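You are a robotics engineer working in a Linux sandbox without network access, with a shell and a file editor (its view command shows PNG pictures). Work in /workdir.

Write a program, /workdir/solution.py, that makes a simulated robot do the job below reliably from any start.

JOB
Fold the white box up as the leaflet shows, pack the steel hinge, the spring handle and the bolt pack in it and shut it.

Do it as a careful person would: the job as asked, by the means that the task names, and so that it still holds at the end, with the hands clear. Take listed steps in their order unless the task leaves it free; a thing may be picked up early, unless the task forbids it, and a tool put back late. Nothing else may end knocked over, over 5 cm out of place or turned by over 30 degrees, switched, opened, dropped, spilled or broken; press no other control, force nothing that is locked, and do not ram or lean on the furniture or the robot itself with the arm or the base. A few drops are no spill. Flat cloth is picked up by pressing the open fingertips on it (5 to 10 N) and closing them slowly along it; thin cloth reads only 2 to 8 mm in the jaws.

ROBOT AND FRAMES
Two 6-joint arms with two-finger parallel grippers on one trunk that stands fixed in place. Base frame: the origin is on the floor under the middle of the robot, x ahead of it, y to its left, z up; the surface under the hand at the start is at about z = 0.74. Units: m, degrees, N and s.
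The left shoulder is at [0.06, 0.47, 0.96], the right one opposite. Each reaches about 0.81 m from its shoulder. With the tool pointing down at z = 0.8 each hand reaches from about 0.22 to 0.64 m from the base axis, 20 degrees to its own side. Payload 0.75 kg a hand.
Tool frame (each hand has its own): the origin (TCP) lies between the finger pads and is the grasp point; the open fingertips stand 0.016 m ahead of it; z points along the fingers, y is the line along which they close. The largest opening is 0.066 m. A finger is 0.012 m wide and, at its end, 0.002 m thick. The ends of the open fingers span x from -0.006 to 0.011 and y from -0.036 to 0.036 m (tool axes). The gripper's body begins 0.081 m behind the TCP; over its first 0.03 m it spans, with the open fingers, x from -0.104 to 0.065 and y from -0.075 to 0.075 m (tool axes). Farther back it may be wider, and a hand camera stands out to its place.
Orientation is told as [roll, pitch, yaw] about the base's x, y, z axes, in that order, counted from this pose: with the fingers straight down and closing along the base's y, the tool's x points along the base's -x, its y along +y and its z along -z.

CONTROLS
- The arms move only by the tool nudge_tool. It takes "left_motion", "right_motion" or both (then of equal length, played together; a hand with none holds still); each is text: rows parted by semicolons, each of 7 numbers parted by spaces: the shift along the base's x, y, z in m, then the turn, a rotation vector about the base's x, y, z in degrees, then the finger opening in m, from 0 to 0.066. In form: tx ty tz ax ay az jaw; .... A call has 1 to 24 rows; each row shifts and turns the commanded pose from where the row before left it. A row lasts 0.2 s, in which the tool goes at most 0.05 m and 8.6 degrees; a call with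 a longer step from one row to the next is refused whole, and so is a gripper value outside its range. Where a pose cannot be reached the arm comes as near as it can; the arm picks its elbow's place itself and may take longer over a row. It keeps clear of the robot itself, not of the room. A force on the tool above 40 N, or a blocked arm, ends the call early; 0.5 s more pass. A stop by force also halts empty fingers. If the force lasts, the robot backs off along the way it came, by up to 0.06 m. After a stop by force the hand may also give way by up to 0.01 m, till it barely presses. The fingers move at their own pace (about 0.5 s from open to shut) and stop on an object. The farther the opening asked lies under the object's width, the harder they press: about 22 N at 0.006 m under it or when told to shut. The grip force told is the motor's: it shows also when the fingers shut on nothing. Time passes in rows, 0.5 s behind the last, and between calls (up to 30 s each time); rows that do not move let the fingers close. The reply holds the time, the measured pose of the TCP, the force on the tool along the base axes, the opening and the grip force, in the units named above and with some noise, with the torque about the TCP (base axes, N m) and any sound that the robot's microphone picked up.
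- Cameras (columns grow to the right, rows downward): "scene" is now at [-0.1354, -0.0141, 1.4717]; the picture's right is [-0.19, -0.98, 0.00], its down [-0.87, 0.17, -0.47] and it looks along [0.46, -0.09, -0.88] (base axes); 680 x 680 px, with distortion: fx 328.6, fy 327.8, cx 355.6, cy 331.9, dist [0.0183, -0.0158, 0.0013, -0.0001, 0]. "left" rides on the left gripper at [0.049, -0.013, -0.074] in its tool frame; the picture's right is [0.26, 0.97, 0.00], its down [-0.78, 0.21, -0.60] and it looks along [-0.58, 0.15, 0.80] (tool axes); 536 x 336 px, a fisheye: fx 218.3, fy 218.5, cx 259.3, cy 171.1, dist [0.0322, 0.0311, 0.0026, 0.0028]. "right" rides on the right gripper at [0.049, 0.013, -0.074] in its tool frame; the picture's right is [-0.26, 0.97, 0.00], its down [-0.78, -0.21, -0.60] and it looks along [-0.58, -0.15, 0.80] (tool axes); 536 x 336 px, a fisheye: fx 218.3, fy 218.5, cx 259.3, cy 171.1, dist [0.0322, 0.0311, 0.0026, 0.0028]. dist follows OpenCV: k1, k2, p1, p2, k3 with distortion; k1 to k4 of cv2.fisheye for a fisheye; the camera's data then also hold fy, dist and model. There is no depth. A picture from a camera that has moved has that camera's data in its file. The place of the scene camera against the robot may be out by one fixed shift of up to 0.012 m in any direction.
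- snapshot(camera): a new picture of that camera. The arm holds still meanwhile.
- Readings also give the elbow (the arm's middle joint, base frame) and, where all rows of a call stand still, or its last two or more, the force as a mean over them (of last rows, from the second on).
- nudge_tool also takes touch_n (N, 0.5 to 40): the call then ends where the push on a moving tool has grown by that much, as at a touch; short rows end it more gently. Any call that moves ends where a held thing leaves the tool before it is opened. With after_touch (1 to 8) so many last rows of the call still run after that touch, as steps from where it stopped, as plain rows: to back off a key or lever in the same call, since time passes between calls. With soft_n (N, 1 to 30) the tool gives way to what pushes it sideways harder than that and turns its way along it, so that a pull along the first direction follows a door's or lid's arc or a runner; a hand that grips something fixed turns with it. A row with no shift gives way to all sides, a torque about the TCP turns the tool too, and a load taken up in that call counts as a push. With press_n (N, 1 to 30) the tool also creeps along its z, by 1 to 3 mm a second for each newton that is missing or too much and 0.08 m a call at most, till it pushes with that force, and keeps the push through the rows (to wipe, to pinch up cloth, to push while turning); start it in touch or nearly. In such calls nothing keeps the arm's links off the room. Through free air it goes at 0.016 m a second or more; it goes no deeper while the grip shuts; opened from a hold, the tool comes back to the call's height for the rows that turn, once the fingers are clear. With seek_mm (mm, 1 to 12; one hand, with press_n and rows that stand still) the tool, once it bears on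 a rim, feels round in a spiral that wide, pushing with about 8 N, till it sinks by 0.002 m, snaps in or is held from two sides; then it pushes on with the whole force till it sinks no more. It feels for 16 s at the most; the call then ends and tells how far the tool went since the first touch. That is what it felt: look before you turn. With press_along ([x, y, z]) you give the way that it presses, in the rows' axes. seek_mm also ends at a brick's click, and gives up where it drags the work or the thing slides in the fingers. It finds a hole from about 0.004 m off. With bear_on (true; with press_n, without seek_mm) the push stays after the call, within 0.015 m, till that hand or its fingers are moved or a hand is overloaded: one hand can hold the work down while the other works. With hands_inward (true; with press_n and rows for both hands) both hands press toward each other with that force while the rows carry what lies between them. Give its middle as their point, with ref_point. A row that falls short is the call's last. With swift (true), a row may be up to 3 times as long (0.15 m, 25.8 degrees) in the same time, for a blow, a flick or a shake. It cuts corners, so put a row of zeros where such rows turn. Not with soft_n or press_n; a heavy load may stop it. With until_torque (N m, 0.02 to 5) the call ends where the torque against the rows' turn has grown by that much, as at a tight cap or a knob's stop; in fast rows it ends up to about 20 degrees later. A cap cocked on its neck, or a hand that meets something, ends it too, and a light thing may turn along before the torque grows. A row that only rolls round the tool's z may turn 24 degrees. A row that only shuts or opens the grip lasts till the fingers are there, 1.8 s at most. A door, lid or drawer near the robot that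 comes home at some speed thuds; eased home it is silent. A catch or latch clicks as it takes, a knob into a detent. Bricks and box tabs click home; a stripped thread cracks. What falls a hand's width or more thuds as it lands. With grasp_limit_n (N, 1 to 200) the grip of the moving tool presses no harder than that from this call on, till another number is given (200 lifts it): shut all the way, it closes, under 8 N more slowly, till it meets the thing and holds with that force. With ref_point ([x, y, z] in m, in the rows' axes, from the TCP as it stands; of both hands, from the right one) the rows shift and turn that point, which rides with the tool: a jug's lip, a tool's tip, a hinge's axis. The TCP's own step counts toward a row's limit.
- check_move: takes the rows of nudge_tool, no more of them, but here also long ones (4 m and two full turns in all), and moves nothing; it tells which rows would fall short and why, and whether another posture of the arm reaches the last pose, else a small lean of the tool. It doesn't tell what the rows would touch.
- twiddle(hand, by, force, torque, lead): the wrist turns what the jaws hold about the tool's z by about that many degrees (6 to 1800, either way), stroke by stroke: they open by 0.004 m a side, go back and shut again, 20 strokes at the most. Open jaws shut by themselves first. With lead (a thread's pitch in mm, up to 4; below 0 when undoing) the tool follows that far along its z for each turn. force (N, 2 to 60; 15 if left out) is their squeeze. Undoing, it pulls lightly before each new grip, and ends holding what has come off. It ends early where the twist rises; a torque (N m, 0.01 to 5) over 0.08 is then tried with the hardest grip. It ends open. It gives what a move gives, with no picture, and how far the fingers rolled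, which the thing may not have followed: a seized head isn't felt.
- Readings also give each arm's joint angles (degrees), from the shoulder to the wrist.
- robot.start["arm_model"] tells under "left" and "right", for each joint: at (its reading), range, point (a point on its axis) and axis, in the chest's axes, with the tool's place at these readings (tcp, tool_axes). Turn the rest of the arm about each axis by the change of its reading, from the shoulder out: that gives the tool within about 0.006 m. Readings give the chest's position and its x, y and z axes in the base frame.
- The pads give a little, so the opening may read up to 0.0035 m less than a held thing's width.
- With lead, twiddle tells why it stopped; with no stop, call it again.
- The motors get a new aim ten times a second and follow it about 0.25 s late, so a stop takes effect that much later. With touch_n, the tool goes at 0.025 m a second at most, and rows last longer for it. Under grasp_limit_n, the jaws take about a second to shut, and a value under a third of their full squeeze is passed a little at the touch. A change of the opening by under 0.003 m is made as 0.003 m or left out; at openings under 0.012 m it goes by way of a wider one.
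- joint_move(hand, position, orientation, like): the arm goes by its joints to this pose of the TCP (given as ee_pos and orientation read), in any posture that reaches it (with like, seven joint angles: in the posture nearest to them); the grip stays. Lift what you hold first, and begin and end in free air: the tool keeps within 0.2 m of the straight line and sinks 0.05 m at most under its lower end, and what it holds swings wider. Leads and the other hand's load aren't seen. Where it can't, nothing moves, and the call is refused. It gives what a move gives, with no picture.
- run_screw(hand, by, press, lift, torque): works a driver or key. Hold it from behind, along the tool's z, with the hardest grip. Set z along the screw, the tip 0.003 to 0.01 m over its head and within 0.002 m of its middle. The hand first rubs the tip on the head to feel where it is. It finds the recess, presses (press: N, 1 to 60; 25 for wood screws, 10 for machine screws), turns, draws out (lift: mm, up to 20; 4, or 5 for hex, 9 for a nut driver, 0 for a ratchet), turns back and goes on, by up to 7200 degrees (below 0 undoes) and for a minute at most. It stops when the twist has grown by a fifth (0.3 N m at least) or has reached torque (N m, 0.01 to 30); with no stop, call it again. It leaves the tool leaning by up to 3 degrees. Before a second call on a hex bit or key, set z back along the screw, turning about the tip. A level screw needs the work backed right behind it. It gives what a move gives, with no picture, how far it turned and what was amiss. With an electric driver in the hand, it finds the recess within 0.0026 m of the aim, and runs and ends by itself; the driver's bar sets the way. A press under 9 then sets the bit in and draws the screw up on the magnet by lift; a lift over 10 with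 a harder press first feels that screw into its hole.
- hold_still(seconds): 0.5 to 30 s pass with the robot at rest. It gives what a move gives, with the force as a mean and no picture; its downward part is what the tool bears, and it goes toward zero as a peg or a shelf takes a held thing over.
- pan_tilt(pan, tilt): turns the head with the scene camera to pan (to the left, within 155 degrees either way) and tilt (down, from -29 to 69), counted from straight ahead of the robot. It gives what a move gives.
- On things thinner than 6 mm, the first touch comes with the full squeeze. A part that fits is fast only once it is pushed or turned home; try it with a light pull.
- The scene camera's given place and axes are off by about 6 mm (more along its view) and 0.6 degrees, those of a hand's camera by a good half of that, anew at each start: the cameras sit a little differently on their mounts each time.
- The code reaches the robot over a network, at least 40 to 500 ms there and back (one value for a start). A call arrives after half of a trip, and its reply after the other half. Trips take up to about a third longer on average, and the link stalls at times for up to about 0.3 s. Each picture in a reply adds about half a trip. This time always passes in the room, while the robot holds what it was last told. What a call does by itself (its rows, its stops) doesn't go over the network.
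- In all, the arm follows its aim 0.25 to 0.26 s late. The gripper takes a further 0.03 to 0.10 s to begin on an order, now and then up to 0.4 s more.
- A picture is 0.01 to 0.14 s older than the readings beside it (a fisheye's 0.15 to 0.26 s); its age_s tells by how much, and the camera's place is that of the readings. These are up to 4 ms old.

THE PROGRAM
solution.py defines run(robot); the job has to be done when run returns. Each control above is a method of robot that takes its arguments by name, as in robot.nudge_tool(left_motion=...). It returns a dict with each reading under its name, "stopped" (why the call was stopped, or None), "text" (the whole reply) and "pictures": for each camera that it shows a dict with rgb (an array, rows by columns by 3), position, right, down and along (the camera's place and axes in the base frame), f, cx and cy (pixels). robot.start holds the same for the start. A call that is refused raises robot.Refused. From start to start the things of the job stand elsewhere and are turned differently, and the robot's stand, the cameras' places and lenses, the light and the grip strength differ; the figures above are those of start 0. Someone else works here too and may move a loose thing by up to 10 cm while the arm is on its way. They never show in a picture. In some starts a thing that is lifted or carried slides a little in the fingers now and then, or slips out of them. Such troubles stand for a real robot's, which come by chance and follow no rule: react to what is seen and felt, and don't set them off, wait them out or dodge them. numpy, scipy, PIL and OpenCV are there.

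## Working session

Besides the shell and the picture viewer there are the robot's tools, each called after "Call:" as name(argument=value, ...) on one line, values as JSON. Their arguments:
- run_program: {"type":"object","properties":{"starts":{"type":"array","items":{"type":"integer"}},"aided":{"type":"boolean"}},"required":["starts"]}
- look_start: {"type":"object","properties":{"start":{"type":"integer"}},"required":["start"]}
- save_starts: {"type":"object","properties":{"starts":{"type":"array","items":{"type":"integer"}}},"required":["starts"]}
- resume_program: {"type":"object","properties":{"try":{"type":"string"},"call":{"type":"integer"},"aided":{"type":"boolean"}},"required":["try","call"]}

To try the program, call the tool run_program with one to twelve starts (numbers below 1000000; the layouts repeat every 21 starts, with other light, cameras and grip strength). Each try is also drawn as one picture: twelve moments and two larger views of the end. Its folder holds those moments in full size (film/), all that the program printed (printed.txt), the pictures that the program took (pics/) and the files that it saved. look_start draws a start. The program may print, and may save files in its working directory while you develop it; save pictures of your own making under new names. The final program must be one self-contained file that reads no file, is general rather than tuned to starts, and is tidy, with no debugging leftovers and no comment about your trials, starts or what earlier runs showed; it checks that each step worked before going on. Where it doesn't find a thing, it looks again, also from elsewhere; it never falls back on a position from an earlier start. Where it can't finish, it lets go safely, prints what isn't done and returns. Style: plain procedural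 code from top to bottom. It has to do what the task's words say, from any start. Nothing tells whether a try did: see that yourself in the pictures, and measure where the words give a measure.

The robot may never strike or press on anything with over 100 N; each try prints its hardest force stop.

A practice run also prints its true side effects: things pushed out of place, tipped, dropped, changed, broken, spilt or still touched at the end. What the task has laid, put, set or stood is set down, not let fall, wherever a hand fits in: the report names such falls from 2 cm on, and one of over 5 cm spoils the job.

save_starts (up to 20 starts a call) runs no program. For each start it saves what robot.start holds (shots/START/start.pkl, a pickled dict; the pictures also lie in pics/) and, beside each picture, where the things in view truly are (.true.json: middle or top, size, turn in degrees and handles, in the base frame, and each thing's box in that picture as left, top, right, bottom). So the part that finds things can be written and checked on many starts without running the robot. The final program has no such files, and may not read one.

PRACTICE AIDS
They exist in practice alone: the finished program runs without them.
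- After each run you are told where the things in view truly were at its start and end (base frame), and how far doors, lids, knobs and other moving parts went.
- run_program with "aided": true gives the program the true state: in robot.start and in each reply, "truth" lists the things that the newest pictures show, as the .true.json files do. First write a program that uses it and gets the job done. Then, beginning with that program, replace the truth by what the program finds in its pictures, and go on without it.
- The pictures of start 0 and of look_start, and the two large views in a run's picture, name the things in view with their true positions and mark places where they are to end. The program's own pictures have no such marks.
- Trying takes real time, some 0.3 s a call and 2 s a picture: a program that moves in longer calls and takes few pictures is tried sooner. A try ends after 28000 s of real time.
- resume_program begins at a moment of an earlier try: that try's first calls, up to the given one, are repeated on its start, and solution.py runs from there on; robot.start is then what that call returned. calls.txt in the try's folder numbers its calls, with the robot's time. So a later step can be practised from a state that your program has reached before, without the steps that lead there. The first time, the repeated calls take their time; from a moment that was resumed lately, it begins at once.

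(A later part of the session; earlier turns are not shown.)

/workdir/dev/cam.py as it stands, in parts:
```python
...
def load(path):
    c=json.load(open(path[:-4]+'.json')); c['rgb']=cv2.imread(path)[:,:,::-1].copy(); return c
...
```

```bash
cd /workdir; ls; ls dev runs; cat dev/core.py dev/dbg.py dev/e3.py dev/mk.sh
```

```text
__pycache__
dev
pics
runs
shots
solution.py
start0
dev:
an1.py
an2.py
an3.py
an4.py
an5.py
an6.py
cam.py
core.py
dbg.py
e1.py
e2.py
e3.py
fit0.py
g1.py
geo.py
kin.py
lay.py
lib0.py
m.png
m0.png
m1.png
mk.sh
mont.py

runs:
002_start0
003_start0
004_start0
005_start5
006_start5
007_start5
008_start0
008_start5
009_start18
009_start5
010_start5
011_start5
012_start5
013_start5
014_start5
015_start5
016_start5
017_start5
018_start5
019_start5
020_start5
021_start5
import cv2
import numpy as np
from scipy.ndimage import gaussian_filter, map_coordinates
from scipy.optimize import least_squares
from scipy.spatial.transform import Rotation as Rot

HANDS = ('left', 'right')
R_DOWN = np.diag([-1.0, 1.0, -1.0])
SHOULDER = {'left': np.array([0.06, 0.47, 0.96]), 'right': np.array([0.06, -0.47, 0.96])}
UPPER, FORE, WRIST = 0.306, 0.300, 0.200
TIP = 0.016
TABLE = 0.74
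OPEN = 0.066
FRICTION = np.array([0.07, 0.80, 0.45, 0.25, 0.30, 0.15])
STIFFNESS = np.array([1.05, 3.0, 3.0, 1.0, 2.0, 0.5])
ZERO = np.zeros(3)
S = {}
LOG = []


def unit(v):
    v = np.asarray(v, float)
    return v / np.linalg.norm(v)


def rot(axis, deg):
    x, y, z = unit(axis)
    K = np.array([[0, -z, y], [z, 0, -x], [-y, x, 0]])
    a = np.radians(deg)
    return np.eye(3) + np.sin(a) * K + (1 - np.cos(a)) * K @ K


def rx(deg):
    c, s = np.cos(np.radians(deg)), np.sin(np.radians(deg))
    return np.array([[1, 0, 0], [0, c, -s], [0, s, c]])


def ry(deg):
    c, s = np.cos(np.radians(deg)), np.sin(np.radians(deg))
    return np.array([[c, 0, s], [0, 1, 0], [-s, 0, c]])


def rz(deg):
    c, s = np.cos(np.radians(deg)), np.sin(np.radians(deg))
    return np.array([[c, -s, 0], [s, c, 0], [0, 0, 1]])


def fk(hand, q, frames=False):
    s = 1 if hand == 'right' else -1
    R1 = rz(s * q[0])
    elbow = SHOULDER[hand] + R1 @ ry(q[1] + 11.31) @ [0, 0, UPPER]
    R3 = R1 @ ry(q[1] + q[2] - 90)
    wrist = elbow + FORE * R3[:, 0]
    R4 = R3 @ rx(s * q[3])
    R5 = R4 @ ry(q[4])
    R6 = R5 @ rx(s * q[5])
    R = np.c_[-R6[:, 2], R6[:, 1], R6[:, 0]]
    p = wrist + WRIST * R[:, 2]
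    if frames:
        sh = SHOULDER[hand]
        return p, R, [s * np.array([0, 0, 1.0]), R1[:, 1], R1[:, 1], s * R3[:, 0], R4[:, 1], s * R5[:, 0]], [sh, sh, elbow, wrist, wrist, wrist]
    return p, R


def ik(hand, p, R):
    w = p - WRIST * R[:, 2] - SHOULDER[hand]
    far = np.linalg.norm(w)
    d = min(far, UPPER + FORE - 1e-4)
    az = np.degrees(np.arctan2(w[1], w[0]))
    a = np.degrees(np.arccos((UPPER ** 2 + d ** 2 - FORE ** 2) / (2 * UPPER * d)))
    b = np.degrees(np.arccos((UPPER ** 2 + FORE ** 2 - d ** 2) / (2 * UPPER * FORE)))
    up = 90 - np.degrees(np.arctan2(w[2], np.hypot(w[0], w[1]))) - a
    pitch = up + 90 - b
    M = (rz(az) @ ry(pitch)).T @ np.c_[R[:, 2], R[:, 1], -R[:, 0]]
    s = 1 if hand == 'right' else -1
    wrist = np.degrees([s * np.arctan2(M[1, 0], -M[2, 0]), np.arccos(np.clip(M[0, 0], -1, 1)), s * np.arctan2(M[0, 1], M[0, 2])])
    return np.r_[s * az, up - 11.31, pitch + 101.31 - up, wrist], far


def joints(hand, rep=None):
    rep = rep or S['last']
    R = Rot.from_euler('xyz', rep[hand + '_orientation'], degrees=True).as_matrix() @ R_DOWN
    return ik(hand, np.array(rep[hand + '_ee_pos'], float), R)[0]


def actual(hand):
    return fk(hand, joints(hand) + S['offset'][hand])


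def tool(az, tilt, jaw_az):
    """Fingers lean by tilt with the tips toward az; jaw_az is the heading of the tool's y before leaning."""
    return rot([np.sin(np.radians(az)), -np.cos(np.radians(az)), 0], tilt) @ rz(jaw_az - 90) @ R_DOWN


def begin(robot):
    S.update(robot=robot, last=robot.start, offset={h: np.zeros(6) for h in HANDS}, cmd={}, aim={}, way={},
             sag={'left': np.array([0, 1.15, 0.8, 0, 0.05, 0]), 'right': np.array([0, 0.85, 0.25, 0, 0.1, 0])})
    for h in HANDS:
        p, R = actual(h)
        S['aim'][h] = (p, R, OPEN, ZERO)
        place(h, p + [0, 0, 0.01], R)


def place(hand, p, R):
    pc, Rc = fk(hand, ik(hand, p, R)[0] - S['offset'][hand] - S['sag'][hand])
    e = Rot.from_matrix(Rc @ R_DOWN).as_euler('xyz', degrees=True)
    S['last'] = S['robot'].joint_move(hand=hand, position=[float(v) for v in pc], orientation=[float(v) for v in e])
    S['cmd'][hand] = (pc, Rc)
    S['aim'][hand] = (np.array(p, float), R, S['aim'][hand][2], ZERO)
    S['way'][hand] = np.zeros(6)


def between(a, b, s):
    rv = Rot.from_matrix(b[1] @ a[1].T).as_rotvec()
    return a[0] + (b[0] - a[0]) * s, Rot.from_rotvec(rv * s).as_matrix() @ a[1]


def span(a, b, step, turn):
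    angle = np.degrees(Rot.from_matrix(b[1] @ a[1].T).magnitude())
    return max(1, int(np.ceil(max(np.linalg.norm(b[0] - a[0]) / step, angle / turn) - 1e-6)))


def move(step=0.03, turn=7.0, rest=0, **kw):
    paths = {h: kw.pop(h) for h in HANDS if h in kw}
    paths = {h: [v] if isinstance(v, tuple) else v for h, v in paths.items()}
    cmds = {h: [] for h in paths}
    for k in range(max(len(v) for v in paths.values())):
        ends = {h: v[min(k, len(v) - 1)] for h, v in paths.items()}
        starts = {h: S['aim'][h] for h in paths}
        n = max(max(span(starts[h], ends[h], step, turn), int(np.linalg.norm(ends[h][3] - starts[h][3]) / 4)) for h in paths)
        for i in range(1, n + 1):
            new, old = {}, {}
            for h in paths:
                p, R = between(starts[h], ends[h], i / n)
                q = ik(h, p, R)[0]
                S['way'][h] = np.clip(S['way'][h] + (q - ik(h, *S['aim'][h][:2])[0]) / 0.15, -1, 1)
                force = starts[h][3] + (ends[h][3] - starts[h][3]) * i / n
                S['aim'][h] = (p, R, ends[h][2], force)
                axes, points = fk(h, q, True)[2:]
                strain = np.cross(axes, p + TIP * R[:, 2] - points) @ force / STIFFNESS
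                new[h] = fk(h, q - S['offset'][h] - S['sag'][h] + FRICTION * S['way'][h] + strain)
                old[h] = cmds[h][-1] if cmds[h] else S['cmd'][h]
            m = max(span(old[h], new[h], 0.049, 8.5) for h in paths)
            for h in paths:
                cmds[h] += [between(old[h], new[h], j / m) + (ends[h][2],) for j in range(1, m + 1)]
    for h in paths:
        cmds[h] += [cmds[h][-1]] * rest
    for i in range(0, len(next(iter(cmds.values()))), 24):
        args = dict(kw)
        for h in paths:
            rows = []
            for b in cmds[h][i:i + 24]:
                a = S['cmd'][h]
                row = [*(b[0] - a[0]), *Rot.from_matrix(b[1] @ a[1].T).as_rotvec(degrees=True), b[2]]
                rows.append(' '.join('%.6f' % v for v in row))
                S['cmd'][h] = b[:2]
            args[h + '_motion'] = '; '.join(rows)
        rep = S['last'] = S['robot'].nudge_tool(**args)
        record(rep)
        if rep['stopped'] or 'out of reach' in rep['text']:
            for h in paths:
                S['cmd'][h] = fk(h, joints(h))
                S['aim'][h] = actual(h) + (S['aim'][h][2], ZERO)
            return False
    return True


def at(x, y, z, az, tilt, jaw_az, jaw=0.0, side=0, push=ZERO):
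    """Pose with the fingertips' middle (or the finger on that side of the tool's y) at a box place in mm."""
    c, a = S['box']
    R = tool(az + a, tilt, jaw_az + a)
    return (c + rz(a) @ np.array([x, y, z]) / 1000 - TIP * R[:, 2] - side * jaw / 2 * R[:, 1], R, jaw, rz(a) @ push)


def shift(h, d=ZERO, jaw=None, push=ZERO):
    p, R, j, _ = S['aim'][h]
    return (p + rz(S['box'][1]) @ d / 1000, R, j if jaw is None else jaw, rz(S['box'][1]) @ push)


def turned(pose, point, axis, deg, lift=0.0):
    """The pose swung about a line of the box (mm) and raised by lift (mm)."""
    c, a = S['box']
    o = c + rz(a) @ np.array(point, float) / 1000
    Q = rot(rz(a) @ np.array(axis, float), deg)
    return (o + Q @ (pose[0] - o) + [0, 0, lift / 1000], Q @ pose[1]) + pose[2:]


def cs(deg):
    return np.cos(np.radians(deg)), np.sin(np.radians(deg))

import pickle
T = {}
SHORT = {'right side': 'RS', 'left side': 'LS', 'right front ear': 'RF', 'left front ear': 'LF', 'right back ear': 'RB', 'left back ear': 'LB', 'front wall': 'FW', 'wall top': 'WT', 'inner wall': 'IW', 'back wall': 'BW', 'lid': 'LID', 'left lid wing': 'LW', 'right lid wing': 'RW', 'lid flap': 'FL'}
def slim(rep): return {k: v for k, v in rep.items() if k not in ('pictures', 'text')}
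def record(rep):
    LOG.append({'cmd': dict(S['cmd']), 'aim': dict(S['aim']), 'rep': slim(rep)})
    odd = [l[:170] for l in rep['text'].split('\n') if not l.startswith(('clock', 'left_', 'right_', 'chest', 'head', 'stops so far')) and 'joints allow' not in l]
    if odd: print('   !!', odd)
def dump():
    pickle.dump(LOG, open('log.pkl', 'wb'))
    pickle.dump({k: v for k, v in S.items() if k not in ('robot', 'last')}, open('state.pkl', 'wb'))
def snap(c):
    r = S['robot'].snapshot(camera=c); truth(r)
    LOG.append({'snap': c, 'pic': r['pictures'][c], 'rep': slim(S['last']), 'T': dict(T)})
    return r['pictures'][c]
def truth(rep=None):
    for t in (rep or S['last']).get('truth', []): T[t['name'].replace('white box ', '')] = t
    return T
def true_box():
    t = truth()['white box']
    return np.array([t['centre'][0], t['centre'][1], 0.74]), t['yaw'] - 90.0
def log(tag, hands=HANDS):
    t = truth(); r = S['last']
    if 'white box' not in t: return print(tag)
    c, a = true_box()
    s = '%-7s box %.0f %.0f a%.0f%s |' % (tag, c[0] * 1000, c[1] * 1000, a, ' TILT%s' % t['white box']['tilt'] if t['white box']['tilt'] else '')
    s += ' '.join('%s%.0f' % (v, t[k]['now']) for k, v in SHORT.items() if k in t and abs(t[k]['now']) > 0.9)
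    for h in hands:
        p, R = actual(h); pc = S['aim'][h][0]
        f = lambda v: ','.join('%.0f' % x for x in v)
        s += ' | %s %s e %s F %s' % (h[0], f(rz(-a) @ (p + TIP * R[:, 2] + S.get('side', {}).get(h, 0) * r[h + '_opening'] / 2 * R[:, 1] - c) * 1000), f(rz(-a) @ (p - pc) * 1000), f(rz(-a) @ r[h + '_contact_force']))
    print(s)

def cs(th): return np.cos(np.radians(th)), np.sin(np.radians(th))
def ang(k): return truth()[k]['now']
def wait(s): S['last'] = S['robot'].hold_still(seconds=s)
def run(robot):
    begin(robot); snap('scene'); S['box'] = true_box(); S['side'] = {'right': -1, 'left': -1}
    S['offset'] = {'left': np.array([-0.5, 0.11, -0.25, 0.51, 1.72, -0.79]), 'right': np.array([-1.05, 0.69, -0.82, 2.19, 1.36, -2.05])}
    for h in HANDS: S['aim'][h] = actual(h) + (S['aim'][h][2], ZERO)
    HR = lambda z, F=0: at(0, -50, z, 90, 15, 0, 0.06, 0, [0, 0, -F])
    HL = lambda z, F=0: at(0, 10, z, -90, 30, 0, 0.06, 0, [0, 0, -F])
    L = lambda y, z, t=25: at(0, y, z, -90, t, -90, 0.06, -1)
    move(right=[shift('right', [-50, -60, 40], 0.06), at(-80, -100, 60, 90, 15, 0, 0.06)], step=0.02)
    move(left=[shift('left', [0, 30, 80]), L(150, 90), L(150, 10)], step=0.02)
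    move(right=[HR(20), HR(3), HR(3, 6)], step=0.01)
    arc = lambda th: L(86.5 + 42 * cs(th)[0], 42 * cs(th)[1])
    move(left=[arc(th) for th in range(20, 131, 10)], step=0.01); wait(8); log('top', [])
    move(left=[arc(th) for th in range(130, 39, -10)], step=0.01); log('rest', [])
    S['box'] = true_box(); a = ang('right side')
    W = lambda th, jaw, r=20: at(-45, 86.5 + r * cs(th)[0], 1.5 + r * cs(th)[1], -90, 90 - th, -90, jaw)
    R = lambda y, z, t=50: at(-30, y, z, 90, t, 90, 0.06, -1)
    move(left=[W(a, 0.06, 80)], right=[shift('right', [0, 0, 20]), at(-30, -170, 60, 90, 30, 90, 0.06, -1), R(-170, 20)], step=0.02)
    move(left=[W(a, 0.06, 20)], step=0.01); move(left=W(a, 0.0), rest=3); log('pinch', ['left'])
    for d in (10, 20, 30, 40):
        move(left=[W(a - d + 5, 0), W(a - d, 0)], step=0.005); log('d%d' % d, ['left']); print(T['left side']['centre'], T['white box']['tilt'], S['last']['left_opening'])
        if T['left side']['centre'][2] > 0.765: break
    snap('right')
    move(right=[R(-160, 2), R(-112, 2)], step=0.01); log('under', ['right'])
    move(left=[W(a - d + 10, 0)], step=0.005); move(left=W(a - d + 10, 0.06), rest=3); log('open', [])
    move(left=[W(a - d + 10, 0.06, 90), HL(90), HL(25)], step=0.02); log('over', []); snap('right')
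    move(left=[HL(3), HL(3, 8)], step=0.005); log('hold')
    arc = lambda th: R(-86.5 - 42 * cs(th)[0], 42 * cs(th)[1], max(20, 50 - th / 2))
    move(right=[arc(th) for th in range(20, 131, 10)], step=0.01); wait(8); log('top')
    move(right=[arc(th) for th in range(130, 39, -10)], step=0.01); log('rest', [])
    dump()
#!/bin/bash
cd /workdir/dev; cat "$@" > ../solution.py; python3 -m py_compile ../solution.py && echo built
```

```bash
cd /workdir; cat dev/geo.py dev/g1.py dev/lay.py dev/cam.py dev/fit0.py dev/mont.py; cat dev/an4.py
```

```text
exec(open('/workdir/dev/core.py').read())
np.set_printoptions(precision=0,suppress=True,linewidth=200)
def spheres(h,pose):
    p,R,jaw=pose[:3]; q,far=ik(h,p,R); _,_,ax,pt=fk(h,q,True); s=1 if h=='right' else -1
    L=[(0,k*(jaw/2+d),z,r) for k in(-1,1) for d,z,r in((.001,.012,.004),(.005,-.005,.008),(.009,-.025,.012),(.014,-.045,.016),(.018,-.065,.02))]
    L+=[(0,y,-.097,.022) for y in(-.055,-.028,0,.028,.055)]+[(.049,s*.013,-.074,.017),(.03,0,-.09,.012),(-.08,0,-.11,.03),(-.05,0,-.13,.02),(0,0,-.13,.03),(0,0,-.165,.03),(0,0,-.2,.035)]
    L=np.array(L); C=p+L[:,:3]@R.T; r=L[:,3]
    t=np.linspace(.1,1,10)[:,None]
    return np.r_[C,pt[3]+(pt[2]-pt[3])*t],np.r_[r,[.035]*3,[.025]*5,.04,.04],q,far
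def clear(h,pose):
    C,r,q,far=spheres(h,pose)
    d=np.c_[np.maximum(C[:,0]-.18,0),np.maximum(abs(C[:,2]-.82)-.013,0)]
    deck=(np.hypot(*d.T)-r).min()
    n=(C[:,0]-C[:,1])*.707; s=(C[:,0]+C[:,1])*.707
    leaf=np.where((s<.36)&(C[:,2]<1.04),(.65+(C[:,2]-.74)*.4-n)*.93-r,1).min()
    return deck*1000,((C[:,2]-r)[10:].min()-.74)*1000,leaf*1000,q,far*1000
def gap(a,b):
    A,ra=spheres('left',a)[:2];B,rb=spheres('right',b)[:2]
    return (np.linalg.norm(A[:,None]-B,axis=2)-ra[:,None]-rb).min()*1000
def chk(tag,left=None,right=None):
    o='%-10s'%tag
    P={h:([v] if isinstance(v,tuple) else v) for h,v in(('left',left),('right',right)) if v is not None}
    for h,v in P.items():
        c=[clear(h,x) for x in v]; Q=np.array([x[3] for x in c])
        o+=' %s deck%4.0f tab%4.0f leaf%4.0f far%4.0f pitch%3.0f..%3.0f q4 %4.0f..%4.0f q6 %4.0f..%4.0f |'%(h[0],min(x[0] for x in c),min(x[1] for x in c),min(x[2] for x in c),max(x[4] for x in c),Q[:,4].min(),Q[:,4].max(),Q[:,3].min(),Q[:,3].max(),Q[:,5].min(),Q[:,5].max())
    if len(P)==2: o+=' gap %.0f'%min(gap(a,b) for a in P['left'] for b in P['right'])
    print(o)
def cs(th): return np.cos(np.radians(th)), np.sin(np.radians(th))
def put(s,n,a=45): S['box']=(np.array([(s+n)*.7071,(s-n)*.7071,.74]),a)
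from geo import *
for n in (.225,.253,.28):
    put(.28,n); print('n',n)
    LP=at(20,125,-12,-90,15,0,.05)
    G=lambda th,jaw=0:turned(at(-20,-86.5,1.5+17,0,10,90,jaw),(0,-86.5,1.5),(-1,0,0),th-90)
    chk('tilt',LP,[G(40,.066)])
    chk('pinchfold',None,[G(t) for t in range(40,136,10)]+[G(135)])
    arc=lambda th,x=30:at(x,86.5+42*cs(th)[0],42*cs(th)[1],-90,25,-90,.06,-1)
    for ja in (0,180): chk('+Y %d'%ja,[at(30,160,-12,-90,25,-90,.06,-1)]+[arc(t) for t in range(-15,136,15)],at(-30,-15,3,90,15,ja,.06))
    chk('+Y b',[at(30,160,-12,-90,25,90,.06,1)]+[at(30,86.5+42*cs(th)[0],42*cs(th)[1],-90,25,90,.06,1) for th in range(-15,136,15)],at(-30,-15,3,60,20,180,.06))
    ear=lambda sx,sy,th,az,t,ja:at(sx*(78.3+42*cs(th)[0]),sy*(91-42*cs(th)[1]),25,az,t,ja,0)
    chk('RF',[ear(1,1,t,-90,15,0) for t in range(-20,151,17)],at(-55,-10,3,0,20,90,.06))
    chk('LF',[ear(1,-1,t,-90,28,0) for t in range(-20,151,17)],at(-55,0,3,0,20,90,.06))
    chk('LB',at(50,10,3,-110,25,0,.06),[ear(-1,-1,t,0,10,90) for t in range(-20,151,17)])
    chk('RB',at(55,0,3,-130,25,-40,.06),[ear(-1,1,t,30,15,90) for t in range(-20,151,17)])
    chk('hookF',[at(170,y,z,-90,25,-90,.06,-1) for y,z in((100,-12),(70,-12))]+[at(81.5+88*cs(t)[0],70,88*cs(t)[1],-90,25,-90,.06,-1) for t in (20,50)],at(-20,-10,3,0,20,90,.06))
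    chk('roll',[at(x,0,z,-110,20,0,.05,-1) for x,z in((170,20),(120,80),(83,90),(60,85),(45,60),(50,30))],at(-60,0,3,0,25,90,.06))
import json,glob,numpy as np
for s in range(20):
    t=json.load(open(glob.glob(f'/workdir/shots/{s}/pics/*scene.true.json')[0])) if glob.glob(f'/workdir/shots/{s}/pics/*scene.true.json') else None
    t=t if isinstance(t,list) else t.get('things',t)
    d={x['name']:x for x in t}
    b=d['white box'];c=np.array(b['centre'][:2]);a=np.radians(b['yaw']-90)
    R=np.array([[np.cos(a),np.sin(a)],[-np.sin(a),np.cos(a)]])
    o='%2d c %.2f %.2f a %3.0f dL %.2f dR %.2f |'%(s,*c,np.degrees(a),np.hypot(*(c-[.06,.47])),np.hypot(*(c-[.06,-.47])))
    for k in ['steel hinge','spring handle','bolt pack','leaflet']:
        if k in d:
            p=np.array(d[k]['centre'][:2]);o+=' %.2f,%5.2f y%4.0f (%4.0f,%4.0f)|'%(*p,d[k]['yaw'],*(R@(p-c)*1000))
        else: o+=' none |'
    print(o)
import numpy as np, cv2, json
def load(path):
    c=json.load(open(path[:-4]+'.json')); c['rgb']=cv2.imread(path)[:,:,::-1].copy(); return c
def camRt(c):
    R=np.array([c['right'],c['down'],c['along']],float)
    u,_,v=np.linalg.svd(R)
    return u@v, np.array(c['position'],float)
def proj_c(c,Q):
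    x,y,z=Q[...,0],Q[...,1],Q[...,2]; k=c['dist']
    if c['model']=='fisheye':
        r=np.hypot(x,y)+1e-12; t=np.arctan2(r,z); t2=t*t
        s=t*(1+t2*(k[0]+t2*(k[1]+t2*(k[2]+t2*k[3]))))/r
        a,b=x*s,y*s
    else:
        x=x/z;y=y/z;r2=x*x+y*y;g=1+r2*(k[0]+r2*(k[1]+r2*k[4]))
        a=x*g+2*k[2]*x*y+k[3]*(r2+2*x*x); b=y*g+k[2]*(r2+2*y*y)+2*k[3]*x*y
    return np.stack([a*c['f']+c['cx'],b*c['fy']+c['cy']],-1)
def proj(c,P,Rt=None):
    R,t=Rt or camRt(c)
    return proj_c(c,(np.asarray(P,float)-t)@R.T)
def topdown(c,x0,x1,y0,y1,res,z=0.74,Rt=None):
    X,Y=np.meshgrid(np.arange(x1,x0,-res),np.arange(y1,y0,-res),indexing='ij')
    uv=proj(c,np.stack([X,Y,np.full_like(X,z)],-1),Rt).astype(np.float32)
    return cv2.remap(c['rgb'],uv[...,0],uv[...,1],cv2.INTER_CUBIC)
from cam import *
from scipy.spatial.transform import Rotation as Rot
from scipy.optimize import least_squares
from scipy.ndimage import map_coordinates, gaussian_filter
half=np.array([(191.5,0),(191.5,31),(194.5,33),(194.5,62),(191.5,64),(191.5,82),(141.5,84.5),(134.5,86.5),(136.8,89),(136.8,128),(118,138),(78.3,138),(78.3,139.5),(-78.3,139.5),(-78.3,138),(-118,138),(-136.8,128),(-136.8,89.5),(-140,83),(-146,100),(-165,116),(-190,127),(-264,127),(-283,83),(-287.5,80),(-331.5,68),(-331.5,0)])/1000
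def outline_pts(half,step=0.005):
    P=[];N=[]
    for sg in (1,-1):
        h=half*[1,sg]
        for a,b in zip(h[:-1],h[1:]):
            L=np.linalg.norm(b-a)
            if L<0.012: continue
            d=(b-a)/L; n=np.array([d[1],-d[0]])*sg
            for s in np.arange(0.003,L-0.002,step): P.append(a+s*d);N.append(n)
    return np.array(P),np.array(N)
def fit(c,box,half=half,zt=0.743):
    x,y,a=box; Rb=Rot.from_euler('z',a,degrees=True).as_matrix()
    P,N=outline_pts(half)
    P=np.c_[P,np.zeros(len(P))]@Rb.T+[x,y,zt]; N=np.c_[N,np.zeros(len(N))]@Rb.T
    im=gaussian_filter(c['rgb'].astype(float),(0.7,0.7,0))+2
    R0,t0=camRt(c)
    f=lambda q:(R0@Rot.from_rotvec(q[:3]).as_matrix().T,t0+q[3:])
    q=np.zeros(6)
    for w in (30,20,12,6,4,3):
        uv=proj(c,P,f(q)); n=proj(c,P+N*0.001,f(q))-uv; n/=np.linalg.norm(n,axis=1)[:,None]
        s=np.arange(-w-3,w+3.01,0.5)
        S=uv[:,None]+s[None,:,None]*n[:,None]
        B=map_coordinates(im[...,2],[S[...,1],S[...,0]],order=1,cval=1);Rr=map_coordinates(im[...,0],[S[...,1],S[...,0]],order=1,cval=1)
        g=(B[:,4:-8]-B[:,8:-4]); ok=(B[:,:-12]/Rr[:,:-12]>0.72)&(B[:,12:]/Rr[:,12:]<0.66)&(B[:,:-12]>55)&(Rr[:,12:]>40)
        g=g*ok; j=g.argmax(1); good=g.max(1)>8
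        i=np.arange(len(j)); jj=np.clip(j,1,g.shape[1]-2); gg=(B[:,4:-8]-B[:,8:-4]); a_,b_,c_=gg[i,jj-1],gg[i,jj],gg[i,jj+1]; sub=np.clip(0.5*(a_-c_)/(a_-2*b_+c_-1e-9),-1,1)*0.5
        tgt=uv+(s[6:-6][jj]+sub)[:,None]*n
        r=least_squares(lambda q:np.r_[((proj(c,P[good],f(q))-tgt[good])*n[good]).sum(1),q[:3]/0.1,q[3:]/0.01],q,loss='cauchy',f_scale=max(w/5,0.6));q=r.x
    k=np.abs(r.fun[:-6])<1.0; fit.last=(P[good][k],tgt[good][k],n[good][k])
    return f(q),q,good.sum(),np.median(abs(r.fun))
def rect(c,box,Rt,X0,X1,Y0,Y1,res,z=0.743):
    x,y,a=box; Rb=Rot.from_euler('z',a,degrees=True).as_matrix()
    Y,X=np.meshgrid(np.arange(Y1,Y0,-res),np.arange(X0,X1,res),indexing='ij')
    uv=proj(c,np.stack([X,Y,0*X],-1)@Rb.T+[x,y,z],Rt).astype(np.float32)
    return cv2.remap(c['rgb'],uv[...,0],uv[...,1],cv2.INTER_CUBIC)
import cv2, numpy as np, sys
def mont(files, out, cols=2, scale=1.0, rot=False, gain=1.0):
    ims=[]
    for f in files:
        im=cv2.imread(f)
        if rot: im=im[::-1,::-1]
        im=cv2.resize(im,None,fx=scale,fy=scale,interpolation=cv2.INTER_CUBIC if scale>1 else cv2.INTER_AREA)
        if gain!=1: im=np.clip(255*(im/255.)**(1/gain),0,255).astype(np.uint8)
        cv2.putText(im,f.split('/')[-1][:-4],(5,18),0,0.55,(0,255,255),1)
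        ims.append(im)
    H=max(i.shape[0] for i in ims);W=max(i.shape[1] for i in ims)
    ims=[cv2.copyMakeBorder(i,0,H-i.shape[0],0,W-i.shape[1],0) for i in ims]
    while len(ims)%cols: ims.append(np.zeros_like(ims[0]))
    cv2.imwrite(out,np.vstack([np.hstack(ims[i:i+cols]) for i in range(0,len(ims),cols)]))
if __name__=='__main__':
    import argparse
    a=argparse.ArgumentParser();a.add_argument('files',nargs='+');a.add_argument('-o',default='/workdir/dev/m.png');a.add_argument('-c',type=int,default=2);a.add_argument('-s',type=float,default=1);a.add_argument('-r',action='store_true');a.add_argument('-g',type=float,default=1)
    a=a.parse_args();mont(a.files,a.o,a.c,a.s,a.r,a.g)
from core import *
import pickle,sys,fit0,cam
from scipy.optimize import least_squares
np.set_printoptions(precision=2,suppress=True,linewidth=200)
exec(open('an2.py').read().split('for run')[0])
for run in ['009_start5','009_start18']:
  L=pickle.load(open(f'../runs/{run}/log.pkl','rb')); T=L[0]['truth']
  b=np.array(T['inner wall']['centre'])-T['lid']['centre'] if 'inner wall' in T else np.array(T['front wall']['centre'])-T['lid']['centre']
  box=(*T['white box']['centre'][:2],np.degrees(np.arctan2(b[1],b[0])))
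  for h in HANDS:
    D=[]
    for l in L:
        if l.get('snap')==h:
            c=l['pic']; fit0.fit(c,box,zt=0.7425); q=qmeas(h,l['rep']); p,R=fk(h,q); R0,t0=cam.camRt(c)
            D.append((c,q,grav(h,q),R0@R,R.T@(t0-p),*fit0.fit.last))
    print(run,h,'mount',D[0][4]*1000)
    def res(x,mask,sep=False):
        x=x*mask; out=[]
        for c,q,g,Rm,tm,P,tg,n in D:
            p,R=fk(h,q+x[:6]+x[12:18]*g+x[18:24]*np.tanh(g/0.05))
            Rc=Rot.from_rotvec(np.radians(x[6:9])).as_matrix()@Rm@R.T; t=p+R@(tm+x[9:12]/1000)
            out.append(((cam.proj(c,P+x[24:27]/1000,(Rc,t))-tg)*n).sum(1))
        if sep: return np.array([np.median(abs(o)) for o in out])
        return np.r_[np.concatenate(out),x/np.r_[[3]*6,[.4]*3,[2]*3,[1,.1,.3,3,3,1],[1]*6,[1]*3]*3]
    for name,idx in [('off+mount',range(12)),('+flex',range(18)),('+lash',range(24)),('+base',range(27))]:
        mask=np.zeros(27);mask[list(idx)]=1
        r=least_squares(res,np.zeros(27),args=(mask,),loss='soft_l1',f_scale=0.5,max_nfev=25); x=r.x*mask
        print('  ',name,'med %.2f'%np.median(abs(r.fun)),'off',x[:6],'mount',x[6:12],'flex',x[13:17],'lash',x[21:23],x[24:] if name=='+base' else '')
    print('     per pic',res(x,mask,True))
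```

View /workdir/start0/pics/000_scene.png

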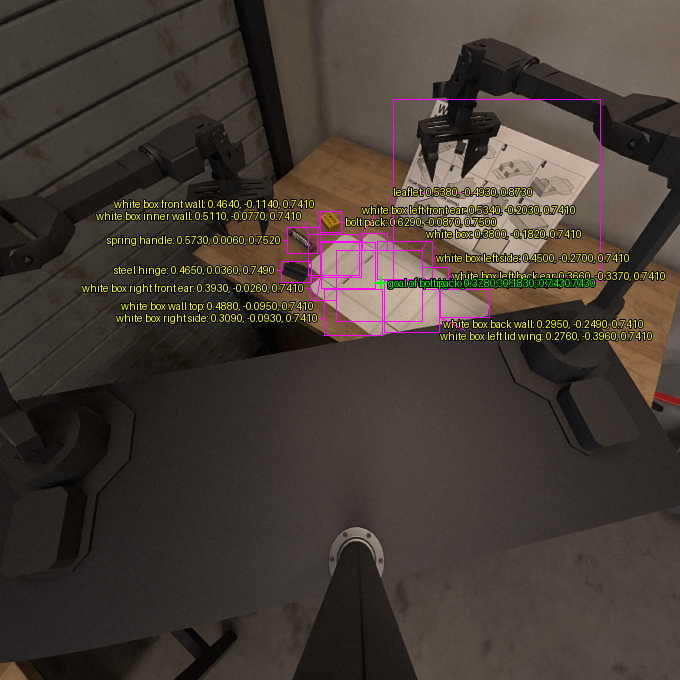

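```bash
cd /workdir; python3 dev/lay.py; ls shots/5 shots/5/pics runs/021_start5 runs/021_start5/pics | head -60; cat runs/021_start5/printed.txt; python3 -c "
import json
t=json.load(open('shots/5/pics/000_scene.true.json'))
print(json.dumps(t)[:3500])"
```

```text
 0 c 0.38 -0.18 a  39 dL 0.73 dR 0.43 | 0.47, 0.04 y-128 ( 203, 116)| 0.57, 0.01 y-145 ( 268,  25)| 0.63,-0.09 y-159 ( 253, -83)| 0.54,-0.49 y-141 ( -73,-341)|
 1 c 0.39 -0.22 a  42 dL 0.77 dR 0.42 | 0.42, 0.06 y-133 ( 206, 193)| 0.55,-0.00 y-154 ( 266,  54)| 0.64,-0.12 y -98 ( 245, -94)| none |
 2 c 0.26 -0.17 a  47 dL 0.67 dR 0.36 | 0.46, 0.07 y-119 ( 310,  21)| 0.53, 0.03 y-145 ( 333, -54)| 0.52,-0.08 y-112 ( 245,-128)| 0.51,-0.52 y-139 ( -81,-419)|
 3 c 0.34 -0.29 a  44 dL 0.81 dR 0.33 | 0.48, 0.04 y-159 ( 328, 144)| 0.52,-0.04 y-131 ( 303,  56)| 0.64,-0.12 y-121 ( 335, -87)| 0.58,-0.45 y-141 (  67,-282)|
 4 c 0.33 -0.27 a  20 dL 0.79 dR 0.34 | 0.51, 0.08 y-147 ( 283, 272)| 0.38, 0.02 y-164 ( 144, 252)| 0.50,-0.06 y-135 ( 234, 143)| 0.48,-0.54 y-131 (  49,-300)|
 5 c 0.40 -0.15 a  46 dL 0.70 dR 0.47 | 0.55, 0.13 y-122 ( 302,  82)| 0.58, 0.01 y-151 ( 244, -23)| 0.63,-0.17 y-111 ( 142,-186)| 0.50,-0.49 y-136 (-177,-318)|
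 6 c 0.35 -0.12 a  37 dL 0.66 dR 0.45 | 0.46, 0.10 y-140 ( 216, 118)| 0.56, 0.05 y-167 ( 266,  20)| 0.60,-0.18 y-115 ( 161,-189)| none |
 7 c 0.35 -0.20 a  61 dL 0.73 dR 0.40 | 0.47, 0.04 y-139 ( 271,  15)| 0.56, 0.02 y-135 ( 290, -71)| 0.61,-0.07 y-155 ( 236,-158)| none |
 8 c 0.34 -0.28 a  13 dL 0.80 dR 0.34 | 0.52, 0.08 y-129 ( 254, 303)| 0.56,-0.02 y-148 ( 269, 199)| 0.61,-0.11 y-102 ( 300,  97)| 0.61,-0.40 y-128 ( 241,-181)|
 9 c 0.31 -0.26 a  12 dL 0.78 dR 0.33 | 0.38, 0.02 y-171 ( 124, 260)| 0.53, 0.02 y-106 ( 269, 236)| 0.59,-0.18 y-148 ( 288,  19)| 0.51,-0.55 y-132 ( 135,-318)|
10 c 0.35 -0.21 a  55 dL 0.74 dR 0.39 | 0.36, 0.01 y-115 ( 185, 119)| 0.48, 0.04 y-123 ( 281,  38)| 0.59,-0.06 y-158 ( 259,-103)| 0.64,-0.42 y-134 (  -9,-357)|
11 c 0.40 -0.24 a  37 dL 0.79 dR 0.41 | 0.48, 0.03 y-133 ( 228, 173)| 0.57, 0.02 y-152 ( 292, 105)| 0.63,-0.07 y-112 ( 286,   1)| 0.61,-0.45 y-142 (  41,-288)|
12 c 0.30 -0.25 a  36 dL 0.76 dR 0.32 | 0.48, 0.04 y-138 ( 318, 118)| 0.56, 0.01 y-126 ( 371,  55)| 0.59,-0.10 y-150 ( 330, -53)| 0.55,-0.49 y-137 (  66,-347)|
13 c 0.31 -0.18 a  56 dL 0.70 dR 0.38 | 0.47, 0.10 y-127 ( 325,  20)| 0.54,-0.04 y-137 ( 246,-116)| 0.58,-0.18 y-117 ( 155,-226)| 0.60,-0.41 y-136 ( -25,-378)|
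14 c 0.32 -0.22 a  28 dL 0.74 dR 0.36 | 0.47, 0.09 y-160 ( 282, 201)| 0.52, 0.01 y-154 ( 290, 107)| 0.60,-0.17 y-167 ( 268, -89)| 0.53,-0.53 y-138 (  37,-371)|
15 c 0.36 -0.19 a  81 dL 0.73 dR 0.41 | 0.48, 0.03 y-109 ( 236, -75)| 0.55,-0.00 y-130 ( 213,-155)| 0.62,-0.16 y-126 (  72,-248)| 0.51,-0.55 y-130 (-329,-200)|
16 c 0.36 -0.17 a  61 dL 0.71 dR 0.42 | 0.52, 0.12 y-107 ( 331,   6)| 0.59, 0.06 y-119 ( 318, -87)| 0.60,-0.20 y-149 (  93,-221)| none |
17 c 0.40 -0.26 a  18 dL 0.80 dR 0.40 | 0.46, 0.04 y-127 ( 150, 269)| 0.56, 0.00 y-116 ( 234, 202)| 0.62,-0.11 y-130 ( 260,  69)| 0.60,-0.47 y-141 ( 128,-261)|
18 c 0.36 -0.15 a  45 dL 0.69 dR 0.44 | 0.44, 0.08 y-148 ( 222, 107)| 0.59, 0.11 y-171 ( 344,  26)| 0.65,-0.12 y-166 ( 220,-182)| none |
19 c 0.41 -0.23 a  34 dL 0.78 dR 0.43 | 0.40, 0.06 y-146 ( 152, 241)| 0.50,-0.02 y-120 ( 195, 123)| 0.59,-0.04 y -92 ( 252,  58)| none |
runs/021_start5:
calls.txt
film
film.png
log.pkl
pics
printed.txt
solution.py
state.pkl

runs/021_start5/pics:
098_left.json
098_left.png
101_scene.json
101_scene.png
116_right.json
116_right.png
122_right.json
122_right.png

shots/5:
pics
start.pkl

shots/5/pics:
000_left.json
000_left.png
000_left.true.json
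000_right.json
000_right.png
000_right.true.json
000_scene.json
000_scene.png
000_scene.true.json
top     box 417 -64 a47 |RS133
rest    box 417 -64 a47 |RS78
pinch   box 422 -70 a47 |RS77 | l -47,94,23 e -2,-5,2 F 0,3,2
d10     box 422 -66 a47 |RS68 | l -48,97,21 e -1,-3,2 F -3,-7,-4
[0.505, -0.143, 0.742] 0 0.0018
d20     box 422 -66 a47 |RS58 | l -47,100,20 e 0,-2,2 F -2,-5,-3
[0.505, -0.143, 0.742] 0 0.0018
d30     box 424 -66 a48 |RS48 | l -45,104,18 e 1,-4,2 F -1,-3,0
[0.508, -0.142, 0.743] 0 0.0018
   !! ["left hand out of reach, approached as far as the arm can: row 1 (row 1: the arm would meet the robot's body; short by 0.012 m and 4.0 degrees)"]
d40     box 424 -66 a47 |RS48 | l -48,103,18 e 0,0,0 F -0,-3,-0
[0.507, -0.143, 0.743] 0 0.0018
under   box 421 -66 a47 |RS48 | r -37,-139,-2 e -6,-30,-4 F 9,-13,-3
open    box 395 -41 a50 |RS62
over    box 395 -41 a50 |RS64
hold    box 395 -42 a50 |RS64 | l -35,-22,7 e -3,-2,4 F 1,5,11 | r -38,-140,-0 e 0,2,-2 F 3,-2,-3
top     box 395 -42 a50 |RS64 | l -35,-22,7 e -3,-2,4 F 4,8,12 | r -43,-123,29 e -5,-34,-3 F -1,-10,4
rest    box 395 -42 a50 |RS64
{"time_s": 0.0, "things": [{"name": "white box", "centre": [0.398, -0.147, 0.742], "size": [0.173, 0.163, 0.003], "yaw": 136.0, "tilt": 0, "foot_top_z": [0.74, 0.743], "box": [341, 324, 420, 390]}, {"name": "steel hinge", "centre": [0.549, 0.127, 0.749], "size": [0.07, 0.05, 0.018], "yaw": -122.0, "tilt": 0, "foot_top_z": [0.74, 0.758], "box": [280, 317, 302, 335]}, {"name": "white box inside", "top": [0.397, -0.148, 0.743], "size": [0.146, 0.126], "yaw": 136.0}, {"name": "spring handle", "centre": [0.584, 0.012, 0.752], "size": [0.1, 0.024, 0.024], "yaw": -151.0, "tilt": 0, "foot_top_z": [0.74, 0.764], "box": [313, 302, 336, 324]}, {"name": "bolt pack", "centre": [0.63, -0.174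, 0.75], "size": [0.055, 0.04, 0.02], "yaw": -111.0, "tilt": 0, "foot_top_z": [0.74, 0.76], "box": [368, 290, 386, 304]}, {"name": "white box left back ear", "centre": [0.404, -0.303, 0.741], "handles": [[0.381, -0.312, 0.741]], "moves": "turns", "axis": [-0.72, 0.7, 0.0], "pivot": [0.425, -0.282, 0.741], "now": 0.0, "shut_open": [90.0, 0.0], "box": [420, 337, 443, 357]}, {"name": "white box left side", "centre": [0.479, -0.226, 0.742], "moves": "turns", "axis": [-0.7, -0.72, 0.0], "pivot": [0.46, -0.207, 0.742], "now": 0.0, "shut_open": [90.0, 0.0], "box": [377, 315, 427, 347]}, {"name": "white box back wall", "centre": [0.322, -0.225, 0.741], "moves": "turns", "axis": [-0.72, 0.7, 0.0], "pivot": [0.341, -0.205, 0.741], "now": 0.0, "shut_open": [90.0, 0.0], "box": [389, 348, 437, 400]}, {"name": "white box left lid wing", "centre": [0.322, -0.372, 0.741], "handles": [[0.325, -0.393, 0.741]], "moves": "turns", "axis": [-0.7, -0.72, 0.0], "pivot": [0.309, -0.356, 0.741], "now": 0.0, "shut_open": [90.0, 0.0], "box": [438, 356, 484, 384]}, {"name": "leaflet", "centre": [0.504, -0.495, 0.873], "size": [0.42, 0.193, 0.265], "yaw": -136.0, "tilt": 0, "foot_top_z": [0.74, 1.005], "box": [410, 220, 604, 369]}, {"name": "white box lid", "centre": [0.251, -0.298, 0.741], "moves": "turns", "axis": [-0.72, 0.7, 0.0], "pivot": [0.304, -0.243, 0.741], "now": 0.0, "shut_open": [90.0, 0.0], "box": [407, 358, 486, 406]}, {"name": "white box right front ear", "centre": [0.392, 0.009, 0.742], "handles": [[0.411, 0.022, 0.742]], "moves": "turns", "axis": [0.72, -0.7, 0.0], "pivot": [0.371, -0.012, 0.742], "now": -0.0, "shut_open": [90.0, 0.0], "box": [318, 351, 342, 372]}, {"name": "white box right side", "centre": [0.317, -0.068, 0.742], "moves": "turns", "axis": [0.7, 0.72, 0.0], "pivot":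 [0.336, -0.087, 0.742], "now": -0.0, "shut_open": [90.0, 0.0], "box": [331, 360, 388, 403]}, {"name": "white box left front ear", "centre": [0.554, -0.149, 0.742], "handles": [[0.562, -0.125, 0.742]], "moves": "turns", "axis": [0.72, -0.7, 0.0], "pivot": [0.534, -0.17, 0.742], "now": -0.0, "shut_open": [90.0, 0.0], "box": [362, 309, 385, 323]}, {"name": "white box right back ear", "centre": [0.242, -0.145, 0.741], "handles": [[0.229, -0.164, 0.741]], "moves": "turns", "axis": [-0.72, 0.7, 0.0], "pivot": [0.262, -0.124, 0.741], "now": 0.0, "shut_open": [90.0, 0.0], "box": [377, 390, 406, 410]}, {"name": "white box front wall", "centre": [0.474, -0.07, 0.742], "moves": "turns", "axis": [0.72, -0.7, 0.0], "pivot": [0.455, -0.089, 0.742], "now": -0.0, "shut_open": [90.0, 0.0], "box": [328, 317, 376, 359]}]}
```

```bash
cd /workdir; python3 dev/mont.py shots/5/pics/000_scene.png -c 1 -s 1.5 -o dev/m.png; python3 dev/mont.py start0/pics/000_right.png start0/pics/000_left.png -r -s 1.4 -o dev/m0.png
```

```text
(no output)
```

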